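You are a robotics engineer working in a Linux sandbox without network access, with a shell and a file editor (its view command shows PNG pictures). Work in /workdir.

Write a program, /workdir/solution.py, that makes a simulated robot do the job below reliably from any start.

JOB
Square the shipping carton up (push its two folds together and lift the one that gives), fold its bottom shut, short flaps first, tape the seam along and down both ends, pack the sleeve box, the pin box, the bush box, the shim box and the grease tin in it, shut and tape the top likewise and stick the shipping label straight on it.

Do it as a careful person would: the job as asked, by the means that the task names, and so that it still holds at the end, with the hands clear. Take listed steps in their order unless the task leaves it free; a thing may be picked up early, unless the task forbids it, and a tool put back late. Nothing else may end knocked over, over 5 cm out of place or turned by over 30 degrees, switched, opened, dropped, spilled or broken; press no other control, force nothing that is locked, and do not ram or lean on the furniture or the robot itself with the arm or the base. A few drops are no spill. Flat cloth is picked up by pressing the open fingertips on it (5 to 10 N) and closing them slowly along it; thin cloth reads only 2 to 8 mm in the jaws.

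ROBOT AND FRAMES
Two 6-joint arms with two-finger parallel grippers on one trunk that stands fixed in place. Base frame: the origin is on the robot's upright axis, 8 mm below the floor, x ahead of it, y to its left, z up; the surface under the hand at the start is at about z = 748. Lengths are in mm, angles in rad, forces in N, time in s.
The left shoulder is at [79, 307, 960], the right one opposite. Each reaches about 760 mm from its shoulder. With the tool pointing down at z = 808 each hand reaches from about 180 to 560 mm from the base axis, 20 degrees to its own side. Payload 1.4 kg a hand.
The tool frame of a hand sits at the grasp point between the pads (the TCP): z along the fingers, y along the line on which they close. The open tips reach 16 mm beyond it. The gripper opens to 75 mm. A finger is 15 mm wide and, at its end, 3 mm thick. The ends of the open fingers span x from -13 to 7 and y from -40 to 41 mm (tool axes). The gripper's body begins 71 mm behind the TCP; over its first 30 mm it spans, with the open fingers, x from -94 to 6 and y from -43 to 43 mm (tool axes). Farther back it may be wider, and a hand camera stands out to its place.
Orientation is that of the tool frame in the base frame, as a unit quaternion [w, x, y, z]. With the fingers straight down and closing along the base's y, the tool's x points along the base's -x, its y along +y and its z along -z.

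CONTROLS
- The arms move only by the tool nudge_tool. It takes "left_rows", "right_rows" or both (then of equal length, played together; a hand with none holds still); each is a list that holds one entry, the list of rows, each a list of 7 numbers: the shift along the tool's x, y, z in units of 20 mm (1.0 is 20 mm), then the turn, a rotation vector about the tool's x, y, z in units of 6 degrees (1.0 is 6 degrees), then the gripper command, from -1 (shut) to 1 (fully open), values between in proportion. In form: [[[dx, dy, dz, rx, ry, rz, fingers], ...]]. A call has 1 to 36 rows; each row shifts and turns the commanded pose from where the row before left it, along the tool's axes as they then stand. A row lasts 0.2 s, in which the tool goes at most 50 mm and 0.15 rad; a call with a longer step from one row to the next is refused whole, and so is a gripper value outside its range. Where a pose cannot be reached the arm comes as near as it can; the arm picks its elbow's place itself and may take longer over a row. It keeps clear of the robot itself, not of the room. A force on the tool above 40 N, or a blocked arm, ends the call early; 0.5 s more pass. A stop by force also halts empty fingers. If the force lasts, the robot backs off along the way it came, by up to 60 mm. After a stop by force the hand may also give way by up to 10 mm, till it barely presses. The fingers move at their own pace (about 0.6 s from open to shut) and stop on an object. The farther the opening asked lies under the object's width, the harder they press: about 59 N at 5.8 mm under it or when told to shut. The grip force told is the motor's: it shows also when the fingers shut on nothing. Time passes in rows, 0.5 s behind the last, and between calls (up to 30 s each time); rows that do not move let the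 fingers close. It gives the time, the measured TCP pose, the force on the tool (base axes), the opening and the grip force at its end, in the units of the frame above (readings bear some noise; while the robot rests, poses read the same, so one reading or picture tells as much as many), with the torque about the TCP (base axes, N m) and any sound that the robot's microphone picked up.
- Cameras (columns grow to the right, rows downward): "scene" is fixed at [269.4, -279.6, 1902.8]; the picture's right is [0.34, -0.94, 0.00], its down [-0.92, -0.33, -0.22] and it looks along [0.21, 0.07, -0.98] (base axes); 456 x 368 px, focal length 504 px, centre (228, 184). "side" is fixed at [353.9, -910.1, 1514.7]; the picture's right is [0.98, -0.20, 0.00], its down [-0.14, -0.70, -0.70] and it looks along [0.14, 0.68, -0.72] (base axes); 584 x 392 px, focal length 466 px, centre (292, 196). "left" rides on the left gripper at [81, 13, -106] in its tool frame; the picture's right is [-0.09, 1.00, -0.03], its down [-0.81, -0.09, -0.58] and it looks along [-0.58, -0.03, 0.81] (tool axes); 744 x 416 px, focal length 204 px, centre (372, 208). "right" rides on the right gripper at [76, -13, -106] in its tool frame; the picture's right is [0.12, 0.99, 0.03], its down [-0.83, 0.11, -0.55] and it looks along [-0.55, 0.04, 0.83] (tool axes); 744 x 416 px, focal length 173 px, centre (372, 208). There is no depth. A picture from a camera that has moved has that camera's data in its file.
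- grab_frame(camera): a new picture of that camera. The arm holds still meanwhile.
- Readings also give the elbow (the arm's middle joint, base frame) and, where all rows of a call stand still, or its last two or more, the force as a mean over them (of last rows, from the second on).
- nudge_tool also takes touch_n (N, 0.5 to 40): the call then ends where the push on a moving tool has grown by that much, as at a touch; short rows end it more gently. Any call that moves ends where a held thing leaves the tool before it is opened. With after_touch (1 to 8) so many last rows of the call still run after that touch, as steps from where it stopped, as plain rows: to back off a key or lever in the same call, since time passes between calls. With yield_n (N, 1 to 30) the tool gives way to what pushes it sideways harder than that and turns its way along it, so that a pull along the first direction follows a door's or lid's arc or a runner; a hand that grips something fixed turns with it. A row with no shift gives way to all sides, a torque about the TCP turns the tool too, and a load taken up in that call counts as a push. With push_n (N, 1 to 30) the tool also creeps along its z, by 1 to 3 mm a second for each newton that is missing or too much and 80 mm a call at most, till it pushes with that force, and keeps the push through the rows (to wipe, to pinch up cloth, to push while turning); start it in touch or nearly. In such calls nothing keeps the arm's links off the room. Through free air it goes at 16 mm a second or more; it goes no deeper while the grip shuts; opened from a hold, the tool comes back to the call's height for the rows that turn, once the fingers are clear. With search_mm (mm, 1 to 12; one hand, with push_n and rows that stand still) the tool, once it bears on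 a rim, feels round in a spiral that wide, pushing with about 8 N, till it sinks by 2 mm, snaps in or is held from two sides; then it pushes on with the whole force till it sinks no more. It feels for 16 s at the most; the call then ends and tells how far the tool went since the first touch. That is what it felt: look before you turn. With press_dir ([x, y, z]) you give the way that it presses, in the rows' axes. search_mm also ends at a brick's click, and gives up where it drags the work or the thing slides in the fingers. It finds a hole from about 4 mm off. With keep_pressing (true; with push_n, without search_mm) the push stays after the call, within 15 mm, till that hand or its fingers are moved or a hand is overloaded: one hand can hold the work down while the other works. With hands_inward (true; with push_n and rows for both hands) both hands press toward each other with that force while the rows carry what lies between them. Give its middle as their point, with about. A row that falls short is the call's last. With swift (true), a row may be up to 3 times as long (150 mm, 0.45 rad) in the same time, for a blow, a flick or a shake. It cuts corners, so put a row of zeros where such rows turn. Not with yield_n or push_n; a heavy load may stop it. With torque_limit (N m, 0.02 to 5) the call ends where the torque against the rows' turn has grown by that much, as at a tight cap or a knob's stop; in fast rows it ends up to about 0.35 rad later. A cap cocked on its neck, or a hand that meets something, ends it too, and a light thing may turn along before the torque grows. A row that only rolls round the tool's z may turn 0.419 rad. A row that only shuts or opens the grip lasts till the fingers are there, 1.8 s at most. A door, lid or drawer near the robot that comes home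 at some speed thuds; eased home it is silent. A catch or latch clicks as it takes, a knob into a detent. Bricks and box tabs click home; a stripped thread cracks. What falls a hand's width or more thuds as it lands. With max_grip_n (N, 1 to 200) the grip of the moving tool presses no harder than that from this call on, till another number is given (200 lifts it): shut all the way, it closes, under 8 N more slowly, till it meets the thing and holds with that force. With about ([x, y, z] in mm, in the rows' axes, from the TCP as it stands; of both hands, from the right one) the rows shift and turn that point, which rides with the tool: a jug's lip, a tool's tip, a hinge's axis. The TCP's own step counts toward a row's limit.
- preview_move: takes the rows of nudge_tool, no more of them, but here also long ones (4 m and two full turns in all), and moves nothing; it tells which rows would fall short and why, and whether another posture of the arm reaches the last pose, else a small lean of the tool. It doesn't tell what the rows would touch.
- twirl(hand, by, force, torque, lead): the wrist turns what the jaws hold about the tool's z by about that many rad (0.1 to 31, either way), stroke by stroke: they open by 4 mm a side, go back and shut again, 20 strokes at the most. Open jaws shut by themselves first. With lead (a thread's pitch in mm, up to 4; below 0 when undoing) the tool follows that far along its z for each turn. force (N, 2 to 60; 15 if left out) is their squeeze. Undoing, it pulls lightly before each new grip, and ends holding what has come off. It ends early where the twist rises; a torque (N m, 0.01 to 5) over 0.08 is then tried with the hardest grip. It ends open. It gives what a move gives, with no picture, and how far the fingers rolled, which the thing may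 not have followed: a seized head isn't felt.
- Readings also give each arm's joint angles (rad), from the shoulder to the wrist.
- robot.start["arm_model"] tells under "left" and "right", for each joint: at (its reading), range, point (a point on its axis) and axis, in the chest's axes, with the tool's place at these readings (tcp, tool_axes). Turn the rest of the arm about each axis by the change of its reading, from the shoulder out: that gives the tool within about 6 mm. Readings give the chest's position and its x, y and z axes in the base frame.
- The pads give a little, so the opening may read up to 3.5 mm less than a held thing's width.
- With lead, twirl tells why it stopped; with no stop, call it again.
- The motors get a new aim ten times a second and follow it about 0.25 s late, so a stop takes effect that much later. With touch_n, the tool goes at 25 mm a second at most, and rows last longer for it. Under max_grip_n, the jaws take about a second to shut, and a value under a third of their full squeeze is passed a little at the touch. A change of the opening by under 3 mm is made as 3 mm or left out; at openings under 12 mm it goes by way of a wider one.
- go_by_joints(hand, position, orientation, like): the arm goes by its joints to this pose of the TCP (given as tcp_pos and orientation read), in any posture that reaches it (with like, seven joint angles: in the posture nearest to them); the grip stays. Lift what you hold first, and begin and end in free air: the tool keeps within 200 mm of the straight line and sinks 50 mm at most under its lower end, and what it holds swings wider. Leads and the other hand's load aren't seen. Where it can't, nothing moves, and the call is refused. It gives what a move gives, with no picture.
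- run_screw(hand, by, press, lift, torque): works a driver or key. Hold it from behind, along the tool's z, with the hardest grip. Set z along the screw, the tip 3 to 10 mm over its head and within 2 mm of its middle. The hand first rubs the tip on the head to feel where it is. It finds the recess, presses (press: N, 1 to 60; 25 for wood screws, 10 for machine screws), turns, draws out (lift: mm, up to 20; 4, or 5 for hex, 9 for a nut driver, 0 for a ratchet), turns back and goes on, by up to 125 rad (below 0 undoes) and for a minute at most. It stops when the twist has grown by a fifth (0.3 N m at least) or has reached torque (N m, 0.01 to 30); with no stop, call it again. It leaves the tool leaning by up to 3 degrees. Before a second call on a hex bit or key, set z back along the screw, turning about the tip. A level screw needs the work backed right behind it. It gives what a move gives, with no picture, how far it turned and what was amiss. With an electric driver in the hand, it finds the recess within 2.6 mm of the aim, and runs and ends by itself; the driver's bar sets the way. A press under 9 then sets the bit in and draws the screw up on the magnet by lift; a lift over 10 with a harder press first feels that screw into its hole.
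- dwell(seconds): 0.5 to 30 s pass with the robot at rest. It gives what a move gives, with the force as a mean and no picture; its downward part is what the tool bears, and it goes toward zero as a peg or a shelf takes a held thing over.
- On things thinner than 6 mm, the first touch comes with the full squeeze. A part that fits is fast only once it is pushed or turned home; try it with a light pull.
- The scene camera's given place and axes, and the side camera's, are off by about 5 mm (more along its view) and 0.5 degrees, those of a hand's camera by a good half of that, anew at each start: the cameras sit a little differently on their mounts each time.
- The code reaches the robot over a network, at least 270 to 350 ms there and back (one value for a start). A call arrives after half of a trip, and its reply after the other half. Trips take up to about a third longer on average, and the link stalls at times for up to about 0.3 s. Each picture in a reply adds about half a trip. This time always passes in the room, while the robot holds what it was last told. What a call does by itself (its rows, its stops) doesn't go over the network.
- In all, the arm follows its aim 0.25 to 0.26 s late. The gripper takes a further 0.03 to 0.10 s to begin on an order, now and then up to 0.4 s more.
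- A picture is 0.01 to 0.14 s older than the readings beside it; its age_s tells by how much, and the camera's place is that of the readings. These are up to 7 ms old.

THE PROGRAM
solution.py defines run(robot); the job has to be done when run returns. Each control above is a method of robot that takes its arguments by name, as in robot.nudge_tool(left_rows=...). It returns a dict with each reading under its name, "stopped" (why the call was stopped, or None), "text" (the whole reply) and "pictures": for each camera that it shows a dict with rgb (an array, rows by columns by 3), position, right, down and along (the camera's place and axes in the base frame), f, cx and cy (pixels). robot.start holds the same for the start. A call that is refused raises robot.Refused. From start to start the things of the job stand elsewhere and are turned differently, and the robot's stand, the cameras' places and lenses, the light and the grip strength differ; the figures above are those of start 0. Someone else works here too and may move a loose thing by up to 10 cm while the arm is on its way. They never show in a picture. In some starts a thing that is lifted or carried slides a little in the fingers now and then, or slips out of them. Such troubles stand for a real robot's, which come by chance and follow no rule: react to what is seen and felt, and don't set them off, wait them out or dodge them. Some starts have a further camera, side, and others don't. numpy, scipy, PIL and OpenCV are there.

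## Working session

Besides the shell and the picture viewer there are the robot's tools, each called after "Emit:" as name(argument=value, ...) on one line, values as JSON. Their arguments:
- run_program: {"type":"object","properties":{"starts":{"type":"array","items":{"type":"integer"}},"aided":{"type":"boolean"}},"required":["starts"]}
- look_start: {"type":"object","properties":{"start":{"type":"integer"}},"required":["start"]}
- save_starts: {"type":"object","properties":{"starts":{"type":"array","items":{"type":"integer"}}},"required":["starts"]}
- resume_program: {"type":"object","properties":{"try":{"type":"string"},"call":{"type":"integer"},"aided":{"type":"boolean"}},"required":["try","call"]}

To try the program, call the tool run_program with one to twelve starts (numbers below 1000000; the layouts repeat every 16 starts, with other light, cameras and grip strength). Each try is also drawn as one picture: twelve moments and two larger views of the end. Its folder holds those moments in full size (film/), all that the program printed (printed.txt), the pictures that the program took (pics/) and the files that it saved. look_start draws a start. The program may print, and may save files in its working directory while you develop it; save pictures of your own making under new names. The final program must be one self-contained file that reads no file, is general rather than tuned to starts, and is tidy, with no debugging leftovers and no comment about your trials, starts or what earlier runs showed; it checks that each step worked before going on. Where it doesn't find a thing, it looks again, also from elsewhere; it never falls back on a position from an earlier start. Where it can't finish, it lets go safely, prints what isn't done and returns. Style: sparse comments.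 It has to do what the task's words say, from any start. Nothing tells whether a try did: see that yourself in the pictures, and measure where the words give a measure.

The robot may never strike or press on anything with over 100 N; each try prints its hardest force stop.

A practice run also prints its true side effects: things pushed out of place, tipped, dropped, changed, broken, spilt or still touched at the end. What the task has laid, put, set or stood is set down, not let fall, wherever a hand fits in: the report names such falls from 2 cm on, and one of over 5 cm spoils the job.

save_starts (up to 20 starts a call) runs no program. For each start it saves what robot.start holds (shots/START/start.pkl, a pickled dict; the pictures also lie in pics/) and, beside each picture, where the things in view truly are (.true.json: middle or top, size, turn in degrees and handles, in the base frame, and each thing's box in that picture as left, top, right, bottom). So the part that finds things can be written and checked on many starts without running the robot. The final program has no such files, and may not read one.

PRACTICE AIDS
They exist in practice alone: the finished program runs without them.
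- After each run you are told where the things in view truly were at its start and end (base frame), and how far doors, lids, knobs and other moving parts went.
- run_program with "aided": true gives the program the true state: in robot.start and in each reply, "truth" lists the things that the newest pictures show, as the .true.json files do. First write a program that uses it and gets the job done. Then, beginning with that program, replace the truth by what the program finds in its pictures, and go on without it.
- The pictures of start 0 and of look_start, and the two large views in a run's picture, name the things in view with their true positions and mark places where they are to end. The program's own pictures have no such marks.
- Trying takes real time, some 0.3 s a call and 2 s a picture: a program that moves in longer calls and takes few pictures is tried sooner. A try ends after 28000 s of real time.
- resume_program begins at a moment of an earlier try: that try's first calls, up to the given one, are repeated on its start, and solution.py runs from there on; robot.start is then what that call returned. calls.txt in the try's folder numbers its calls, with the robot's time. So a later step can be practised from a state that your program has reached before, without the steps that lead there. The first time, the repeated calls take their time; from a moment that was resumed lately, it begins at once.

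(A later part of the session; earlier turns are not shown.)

```bash
cd /workdir && ls && wc -l src/*.py exp/*.py
```

```text
__pycache__
build.py
dry.py
exp
lg
mont.py
pics
runs
shots
solution.py
src
start0
tools
tx
v
   109 src/base.py
   105 src/dbg.py
   328 src/job.py
   169 src/motion.py
   188 src/plan.py
    89 src/things.py
   207 src/vision.py
    31 exp/cal.py
    79 exp/common.py
    15 exp/e1.py
    29 exp/e2.py
    23 exp/e3.py
    19 exp/e4.py
    18 exp/e5.py
    37 exp/e6.py
    29 exp/e7.py
    28 exp/e8.py
    30 exp/e9.py
     8 exp/f1.py
    18 exp/f2.py
    32 exp/f3.py
    21 exp/fric.py
     9 exp/g1.py
    44 exp/g2.py
    28 exp/g3.py
     8 exp/g4.py
    18 exp/hand.py
    35 exp/lash.py
    24 exp/look1.py
    34 exp/look2.py
    25 exp/sq1.py
    29 exp/sq2.py
    40 exp/sq3.py
  1906 total
```

```bash
cd /workdir && cat src/base.py src/motion.py src/plan.py
```

```text
import math

import cv2
import numpy as np
from scipy import ndimage
from scipy.optimize import least_squares
from scipy.spatial.distance import cdist
from scipy.spatial.transform import Rotation

DEG = math.pi / 180
EX, EY, EZ = np.eye(3)
SIGN = {"left": -1, "right": 1}
LIMITS = np.array([[-2.583, 3.019], [-1.535, 2.059], [0.035, 3.054],
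                   [-1.535, 1.535], [0.035, 3.106], [-2.059, 2.059]])
UPPER, FORE, FORE_BEND, WRIST = 264.0, 252.24, 0.2401, 74.0
HAND = np.array([44.0, 0.0, 166.3])
STIFFNESS = np.array([80.0, 80.0, 80.0, 10.0, 10.0, 10.0])
WRIST_DELAY = np.array([0, 0, 0, 0.6, 0.6, 0.6])
GEAR_GIVE = np.array([0.0008, 0.0012, 0.0006, 0.007, 0.009, 0.008])


class Failure(Exception):
    pass


def vec(*values):
    return np.array(values, float)


def unit(v):
    return np.asarray(v, float) / np.linalg.norm(v)


def wrap(angle, period=2 * math.pi):
    return (angle + period / 2) % period - period / 2


def turn(rotvec):
    return cv2.Rodrigues(np.asarray(rotvec, float))[0]


def turn_of(R):
    return Rotation.from_matrix(R).as_rotvec()


def frame(z, x):
    z = unit(z)
    x = unit(x - (x @ z) * z)
    return np.column_stack([x, np.cross(z, x), z])


def arm_points(side, q):
    s = SIGN[side]
    radial = vec(math.cos(q[0]), s * math.sin(q[0]), 0)
    points = [vec(60, -300 * s, 960) + 20 * radial]
    for length, a in ((UPPER, q[1]), (FORE, q[1] + q[2] - FORE_BEND), (WRIST, q[1] + q[2] + q[3])):
        points.append(points[-1] + length * (math.sin(a) * radial + math.cos(a) * EZ))
    return points


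def forward(side, q):
    s = SIGN[side]
    R = (turn(s * q[0] * EZ) @ turn((q[1] + q[2] + q[3]) * EY)
         @ turn(s * (q[4] - math.pi / 2) * EX) @ turn(s * q[5] * EZ))
    return arm_points(side, q)[-1] + R @ HAND, R


def inverse(side, p, R):
    s = SIGN[side]
    w = p - R @ HAND - (60, -300 * s, 960)
    heading = math.atan2(w[1], w[0])
    c, n = math.cos(heading), math.sin(heading)
    M = np.array([[c, n, 0], [-n, c, 0], [0, 0, 1]]) @ R
    pitch = math.atan2(M[0, 2], M[2, 2]) % (2 * math.pi)
    lean = -math.asin(max(-1, min(1, M[1, 2])))
    roll = math.atan2(M[1, 0], M[1, 1])
    r = math.hypot(w[0], w[1]) - 20 - WRIST * math.sin(pitch)
    h = w[2] - WRIST * math.cos(pitch)
    cosine = (r * r + h * h - UPPER ** 2 - FORE ** 2) / (2 * UPPER * FORE)
    bend = math.acos(max(-1, cosine)) if cosine < 1 else 3 * (1 - cosine)
    shoulder = math.atan2(r, h) - math.atan2(FORE * math.sin(bend), UPPER + FORE * math.cos(bend))
    elbow = bend + FORE_BEND
    return vec(s * heading, shoulder, elbow, pitch - shoulder - elbow, math.pi / 2 + s * lean, s * roll)


def margin(q):
    """How far (rad) the joints stay from their ends and from the stretched arm."""
    return min((q - LIMITS[:, 0]).min(), (LIMITS[:, 1] - q).min(), q[2] - FORE_BEND - 0.25)


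def jacobian(side, q):
    """Shift (mm) and turn of the tool for each joint's turn."""
    s = SIGN[side]
    p, R = forward(side, q)
    shoulder, elbow, wrist, hand = arm_points(side, q)
    across = vec(-s * math.sin(q[0]), math.cos(q[0]), 0)
    axes = np.array([s * EZ, across, across, across, s * np.cross(across, hand - wrist) / WRIST, s * R[:, 2]])
    origins = np.array([(60, -300 * s, 960), shoulder, elbow, wrist, hand, hand])
    return np.vstack([np.cross(axes, p - origins).T, axes.T])


def gravity(side, q):
    """Torque (N m) of the arm's own weight at each joint."""
    shoulder, elbow, wrist, hand = arm_points(side, q)
    p, R = forward(side, q)
    arms = np.array([(shoulder + elbow) / 2, (elbow + wrist) / 2, hand, p + R @ vec(-35, 0, -95)]) - p
    wrenches = np.c_[np.zeros((4, 2)), -np.ones(4), -arms[:, 1], arms[:, 0], np.zeros(4)]
    carried = np.arange(6) < vec(2, 3, 4, 6)[:, None]
    return vec(12.2, 8.3, 7.5, 6.9) @ (wrenches @ jacobian(side, q) * carried) / 1000
class Arm:
    """One arm's wanted pose, and the command that gets the soft joints there against friction and load."""

    idle, contact = False, np.zeros(3)

    def __init__(self, side, rig, reply):
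        self.side, self.rig = side, rig
        self.read(reply)
        self.opening = self.gap
        self.burden, self.carried = (0.0, np.zeros(3)), np.zeros((0, 4))
        self.relax()

    @property
    def aim(self):
        return self.rig.tool(self.side, self.wanted)

    @property
    def p(self):
        return self.rig.tool(self.side, self.joints)[0]

    @property
    def R(self):
        return self.rig.tool(self.side, self.joints)[1]

    def read(self, reply):
        self.joints = np.delete(vec(*reply[self.side + "_joint angles"]), 2)
        self.gap = reply[self.side + "_finger_gap"]
        self.force = vec(*reply.get(self.side + "_mean force", reply[self.side + "_ft_force"]))

    def relax(self):
        self.push = np.zeros(3)
        self.wanted = self.command = self.joints
        self.lead = np.zeros(6)

    def friction(self):
        load = np.abs(gravity(self.side, self.wanted))
        return (vec(5, 4, 4, 7, 7, 9) + vec(0, 1.9, 1.7, 5, 22, 0) * load) / 1000

    def step(self, p, R, opening, push):
        q = self.rig.posture(self.side, p, R)
        band = np.maximum(self.friction(), np.abs(self.lead) - 0.3 * np.abs(q - self.wanted))
        self.lead = np.clip(self.lead + 5 * (q - self.wanted), -band, band)
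        ahead = WRIST_DELAY * (q - self.wanted)
        self.wanted, self.opening, self.push, self.idle = q, opening, push, False
        weight, centre = self.burden
        wrench = np.r_[push + weight * EZ, np.cross(R @ centre, weight * EZ) + np.cross(R @ self.contact, push)]
        return np.r_[q + ahead + self.lead + wrench @ jacobian(self.side, q) / 1000 * (1 / STIFFNESS + GEAR_GIVE), opening]

    def correct(self):
        miss = self.wanted - self.joints
        lead = np.where(miss * self.lead > 0, self.lead + miss, 0.7 * np.sign(miss) * self.friction())
        lead = np.sign(miss) * np.clip(np.abs(lead), 0.7 * self.friction(), 3 * self.friction() + 0.01)
        self.lead = np.where(np.abs(miss) > vec(2, 2, 2, 4, 4, 10) / 1000, lead, self.lead)

    def row(self, order):
        (p, R), (p2, R2) = forward(self.side, self.command), forward(self.side, order)
        return [*(R.T @ (p2 - p) / 20).tolist(), *(turn_of(R.T @ R2) / (6 * DEG)).tolist(),
                float(np.clip(order[6] / 37.5 - 1, -1, 1))]


class Body:
    def __init__(self, robot):
        self.robot, self.last = robot, robot.start
        self.rig = Rig(robot.start)
        self.arms = {side: Arm(side, self.rig, robot.start) for side in SIGN}
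        self.left, self.right = self.arms["left"], self.arms["right"]

    def view(self, camera):
        return View(self.rig, camera, self.robot.grab_frame(camera=camera)["pictures"][camera])

    def play(self, tracks, **options):
        """Plays equally long lists of (position, rotation, opening, push); gives the reason of a stop."""
        arms = [self.arms[side] for side in tracks]
        rows = []
        for steps in zip(*tracks.values()):
            orders = [arm.step(*step) for arm, step in zip(arms, steps)]
            whole = np.array([arm.row(order) for arm, order in zip(arms, orders)])
            size = np.linalg.norm(whole[:, :6].reshape(-1, 2, 3), axis=2) / (2.35, 1.35)
            for remaining in range(1 + int(size.max()), 0, -1):
                rows.append([])
                for arm, order in zip(arms, orders):
                    part = np.r_[arm.command + (order[:6] - arm.command) / remaining, order[6]]
                    rows[-1].append(arm.row(part))
                    arm.command = part[:6]
        for first in range(0, len(rows), 36):
            batch = zip(*rows[first:first + 36])
            self.last = self.robot.nudge_tool(**{side + "_rows": [list(own)] for side, own in zip(tracks, batch)},
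                                              **options)
            for arm in self.arms.values():
                arm.read(self.last)
            if self.last["stopped"] or "out of reach" in self.last["text"]:
                stop = self.last["stopped"] or "out of reach"
                for arm in arms:
                    arm.relax()
                    if stop == "out of reach":
                        self.anchor(arm)
                return stop
        return None

    def anchor(self, arm):
        """Makes the command known again after a call that fell short."""
        p, R = forward(arm.side, arm.command)
        try:
            self.last = self.robot.go_by_joints(hand=arm.side, position=p.tolist(), like=np.insert(arm.command, 2, 0).tolist(),
                                                orientation=np.roll(Rotation.from_matrix(R).as_quat(), 1).tolist())
        except self.robot.Refused:
            return
        arm.read(self.last)

    def move(self, speed=150, spin=0.6, rest=0, **request):
        """Goes straight through the waypoints given as left= and right=; see at()."""
        paths = {side: request.pop(side) for side in SIGN if side in request}
        paths = {side: [path] if isinstance(path, tuple) else path for side, path in paths.items()}
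        tracks = {side: [] for side in paths}
        here = {side: (*self.arms[side].aim, self.arms[side].opening, self.arms[side].push) for side in paths}
        for k in range(max(map(len, paths.values()))):
            goal = {side: [old if new is None else new for old, new in zip(here[side], at(*path[min(k, len(path) - 1)]))]
                    for side, path in paths.items()}
            twist = {side: turn_of(here[side][1].T @ goal[side][1]) for side in paths}
            seconds = max(max(np.linalg.norm(goal[s][0] - here[s][0]) / speed, np.linalg.norm(twist[s]) / spin,
                              np.linalg.norm(goal[s][3] - here[s][3]) / 20) for s in paths)
            count = max(1, math.ceil(seconds / 0.2 - 1e-6))
            for side in paths:
                (p, R, _, push), (p2, _, opening, push2) = here[side], goal[side]
                tracks[side] += [(p + t * (p2 - p), R @ turn(t * twist[side]), opening, push + t * (push2 - push))
                                 for t in np.arange(1, count + 1) / count]
            here = goal
        return self.play({side: track + track[-1:] * rest for side, track in tracks.items()}, **request)

    def go(self, arm, *path, **options):
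        return self.move(**{arm.side: list(path)}, **options)

    def both(self, path, **options):
        return self.move(**{side: [poses[side] for poses in path] for side in SIGN}, **options)

    def grip(self, arm, opening, **options):
        return self.go(arm, at(opening=opening), **options)

    def settle(self, *arms, within=1.5, tries=4):
        for _ in range(tries):
            arms = [arm for arm in arms if np.linalg.norm(arm.p - arm.aim[0]) > within]
            if not arms:
                break
            for arm in arms:
                arm.correct()
            self.move(rest=1, **{arm.side: at() for arm in arms})

    def swing(self, **paths):
        """Goes through free air by these waypoints, with evenly turning joints."""
        tracks = {}
        for side, path in paths.items():
            q, opening, track = self.arms[side].wanted, self.arms[side].opening, []
            for point in [path] if isinstance(path, tuple) else path:
                p, R, new, _ = at(*point)
                opening = opening if new is None else new
                change = self.rig.posture(side, p, R) - q
                twists = np.array([jacobian(side, q + t * change) @ change for t in (0, 0.5, 1)])
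                count = 1 + int((np.linalg.norm(twists.reshape(3, 2, 3), axis=2) / (44, 0.13)).max())
                track += [(*self.rig.tool(side, q + t * change), opening, np.zeros(3))
                          for t in np.arange(1, count + 1) / count]
                q = q + change
            tracks[side] = track
        count = max(map(len, tracks.values())) + 2
        return self.play({side: track + track[-1:] * (count - len(track)) for side, track in tracks.items()})


def at(p=None, R=None, opening=None, push=None):
    """A waypoint: pose, opening (mm) and the force (N) to exert there. What is left out stays as it is."""
    return p, R, opening, push
def chain(a, b, count):
    return np.linspace(a, b, count)


FINGER = np.vstack([chain((5.5, 1.5, 14, 1.5), (2, 5.5, -20, 5.5), 7), chain((-1.5, 1.5, 14, 1.5), (-28, 5.5, -20, 5.5), 8),
                    chain((-13, 5, -15, 5), (-22, 9, -40, 9), 3), chain((0, 7, -30, 7), (-8, 16, -58, 16), 3),
                    chain((-36, 7, -30, 7), (-45, 16, -58, 16), 3), [(-28, 16, -58, 16), (-62, 10, -54, 10), (-82, 10, -62, 10)]])
PALM = np.vstack([[(x, y, -81, 14) for x in chain(-85, -4, 5) for y in chain(-34, 34, 4)],
                  chain((-44, 0, -105, 31), (-44, 0, -185, 33), 4), chain((0, 0, -127, 13), (70, 0, -127, 13), 5)])


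def hand_balls(opening):
    """The hand as balls (x, y, z, radius) in the tool's axes."""
    finger = FINGER + (0, opening / 2, 0, 0)
    return np.vstack([finger, finger * (1, -1, 1, 1), PALM, [(88, y, -120, 20) for y in (-14, 14)]])


def arm_balls(side, q):
    shoulder, elbow, wrist, hand = arm_points(side, q)
    across = vec(-SIGN[side] * math.sin(q[0]), math.cos(q[0]), 0)
    pitch = q[1] + q[2]
    bow = elbow - 60 * (math.cos(pitch) * np.cross(across, EZ) - math.sin(pitch) * EZ)
    motor = hand - np.cross(across, hand - wrist) * 0.9
    points = np.vstack([chain(shoulder, elbow, 7), chain(bow, wrist, 7), chain(wrist, motor, 3)[1:], (wrist + hand) / 2,
                        (60, -300 * SIGN[side], 930)])
    return np.c_[points, [48] + [38] * 5 + [46] + [36] * 10 + [45]]


def placed(balls, p, R):
    return np.c_[p + balls[:, :3] @ R.T, balls[:, 3]]


class Room:
    """Blocks that the arms have to keep off."""

    def __init__(self, blocks):
        blocks = np.array(blocks)
        edges = blocks[:, (4, 2, 1)] - blocks[:, :1]
        self.half = np.linalg.norm(edges, axis=2) / 2
        self.axes = edges / self.half[..., None] / 2
        self.middle = (self.axes * blocks.mean(1, keepdims=True)).sum(2)

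    def distance(self, balls):
        return self.distances(balls).min()

    def distances(self, balls):
        local = np.abs((balls[:, :3] @ self.axes.reshape(-1, 3).T).reshape(len(balls), -1, 3) - self.middle) - self.half
        outside = np.sqrt((np.maximum(local, 0) ** 2).sum(2)) + np.minimum(local.max(2), 0)
        return outside.min(1) - balls[:, 3]


def ball_distance(a, b):
    return (cdist(a[:, :3], b[:, :3]) - a[:, 3:] - b[:, 3]).min()


STAND = Room([block(vec(-150, -460, 500), 280 * EX, 920 * EY, 402 * EZ)])


class Planner(Body):
    def balls(self, arm, q, opening=None):
        own = np.vstack([hand_balls(arm.opening if opening is None else opening), arm.carried])
        return placed(own, *self.rig.tool(arm.side, q, weight=0)), arm_balls(arm.side, q)

    def partner(self, arm):
        return self.left if arm is self.right else self.right

    def judge(self, arm, blocks, opening=None, other=None):
        """A function that tells how far a posture stays from the blocks, the stand and the other arm."""
        room, partner = Room(blocks), self.partner(arm)
        hand2, links2 = self.balls(partner, partner.wanted if other is None else other)
        others = np.vstack([hand2, links2 + (0, 0, 0, 14)])

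        def clearance(q):
            hand, links = self.balls(arm, q, opening)
            return min(room.distance(np.vstack([hand, links[7:-1]])), STAND.distance(hand) - 5,
                       STAND.distance(links[7:-1]) - 28,
                       ball_distance(np.vstack([hand, links + (0, 0, 0, 14)]), others))
        return clearance

    def comfort(self, room, poses, floor):
        """How freely the arms stand at these poses: 1 is ample, under 0 they touch something or fall short."""
        postures = {side: self.rig.posture(side, *pose[:2], exact=False) for side, pose in poses.items()}
        worst = min(map(margin, postures.values())) / 0.3
        if worst <= floor:
            return worst
        whole = []
        for side, arm in self.arms.items():
            if side in poses:
                p, R, opening = poses[side][:3]
                own = np.vstack([hand_balls(opening), arm.carried])
                from_tips = np.hypot(own[:, 0] - 2, own[:, 2] - 15.5)
                hand, links = placed(own, p, R), arm_balls(side, postures[side])
                worst = min(worst, (room.distances(hand) / np.clip(0.12 * from_tips, 1, 15))[from_tips > 14].min(),
                            room.distance(links[7:-1]) / 20, STAND.distance(hand) / 20,
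                            (STAND.distance(links[7:-1]) - 30) / 20)
            else:
                hand, links = self.balls(arm, arm.wanted)
            whole.append(np.vstack([hand, links + (0, 0, 0, 12)]))
        return min(worst, ball_distance(*whole) / 20)

    def choose(self, plan, low, high, what):
        """Varies the style of a plan, which yields rooms and poses, from the middle of its range till it is comfortable."""
        def rate(style, floor):
            worst = 1.0
            for room, poses in plan(*style):
                worst = min(worst, self.comfort(room, poses, floor))
                if worst <= floor:
                    break
            return worst

        low, high, chance = vec(*low), vec(*high), np.random.default_rng(0)
        best = (low + high) / 2
        value = rate(best, -math.inf)
        for attempt in range(900):
            if value >= 1:
                break
            reach = min(attempt / 150 + 0.05, chance.choice([0.02, 0.06, 0.15, 0.5]))
            style = np.clip(best + (high - low) * chance.normal(0, reach, len(low)), low, high)
            rating = rate(style, value)
            if rating > value:
                best, value = style, rating
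        note(what, best, round(value, 2), attempt, explain(plan(*best), value))
        if value < 0.1:
            raise Failure(f"there is no room to {what}")
        return best

    def route(self, arm, goal, clearance):
        start, side = arm.wanted, arm.side
        ends = [(forward(side, q)[0], min(clearance(q) - 1.5, 18)) for q in (start, goal)]

        def free(a, b):
            count = 2 + int(np.abs((b - a) * (500, 500, 400, 250, 180, 120)).max() / 14)
            for t in sorted(np.arange(1, count + 1) / count, key=lambda t: (t * 2.618) % 1):
                q = a + t * (b - a)
                p = forward(side, q)[0]
                if clearance(q) < min(18, *(room + 0.2 * np.linalg.norm(p - end) for end, room in ends)):
                    return False
            return True

        if free(start, goal):
            return [goal]
        chance = np.random.default_rng(0)
        trees = [[(start, None)], [(goal, None)]]
        for attempt in range(600):
            own, far = trees[attempt % 2], trees[1 - attempt % 2]
            node = own[0 if attempt < 8 else chance.integers(len(own))]
            p, R = forward(side, node[0])
            wild = min(1, attempt // 2 / 12)
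            lift = EZ * chance.uniform(1 - wild, 1) - R[:, 2] * chance.uniform(0, wild) + chance.normal(0, 0.4 * wild, 3)
            q = inverse(side, p + 90 * lift, R)
            q = q + chance.uniform(0, wild) * (far[0][0] - q) * (chance.random(6) < 0.3)
            q = np.clip(q, LIMITS[:, 0] + (0.08, 0.08, 0.55, 0.08, 0.08, 0.08), LIMITS[:, 1] - 0.08)
            if not free(node[0], q):
                continue
            own.append((q, node))
            for target in sorted(far, key=lambda n: np.abs(n[0] - q).sum())[:2]:
                if free(q, target[0]):
                    halves = []
                    for link in (own[-1], target):
                        halves.append([])
                        while link:
                            halves[-1].append(link[0])
                            link = link[1]
                    path = halves[attempt % 2][::-1] + halves[1 - attempt % 2]
                    for k in range(len(path) - 2, 0, -1):
                        if free(path[k - 1], path[k + 1]):
                            del path[k]
                    return path[1:]
        raise Failure(f"the {side} arm finds no free way")

    def travel(self, arm, p, R, opening=None, blocks=None):
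        """Goes round everything to a pose."""
        goal = self.rig.posture(arm.side, p, R)
        if margin(goal) < -0.02:
            raise Failure(f"the {arm.side} arm does not reach {p.round()}")
        partner = self.partner(arm)
        if partner.idle and ball_distance(np.vstack(self.balls(arm, goal)), np.vstack(self.balls(partner, partner.wanted))) < 50:
            self.withdraw(partner)
        clearance = self.judge(arm, self.obstacles() if blocks is None else blocks, opening)
        if clearance(goal) < -6:
            raise Failure(f"the {arm.side} hand has no room at {p.round()}")
        stop = self.swing(**{arm.side: [(*self.rig.tool(arm.side, q), opening) for q in self.route(arm, goal, clearance)]})
        if stop:
            raise Failure(f"the {arm.side} arm was stopped on its way")

    def withdraw(self, arm):
        s = SIGN[arm.side]
        self.travel(arm, vec(270, -430 * s, 1000), turn(-0.45 * s * EZ) @ turn(2.9 * EY))
```

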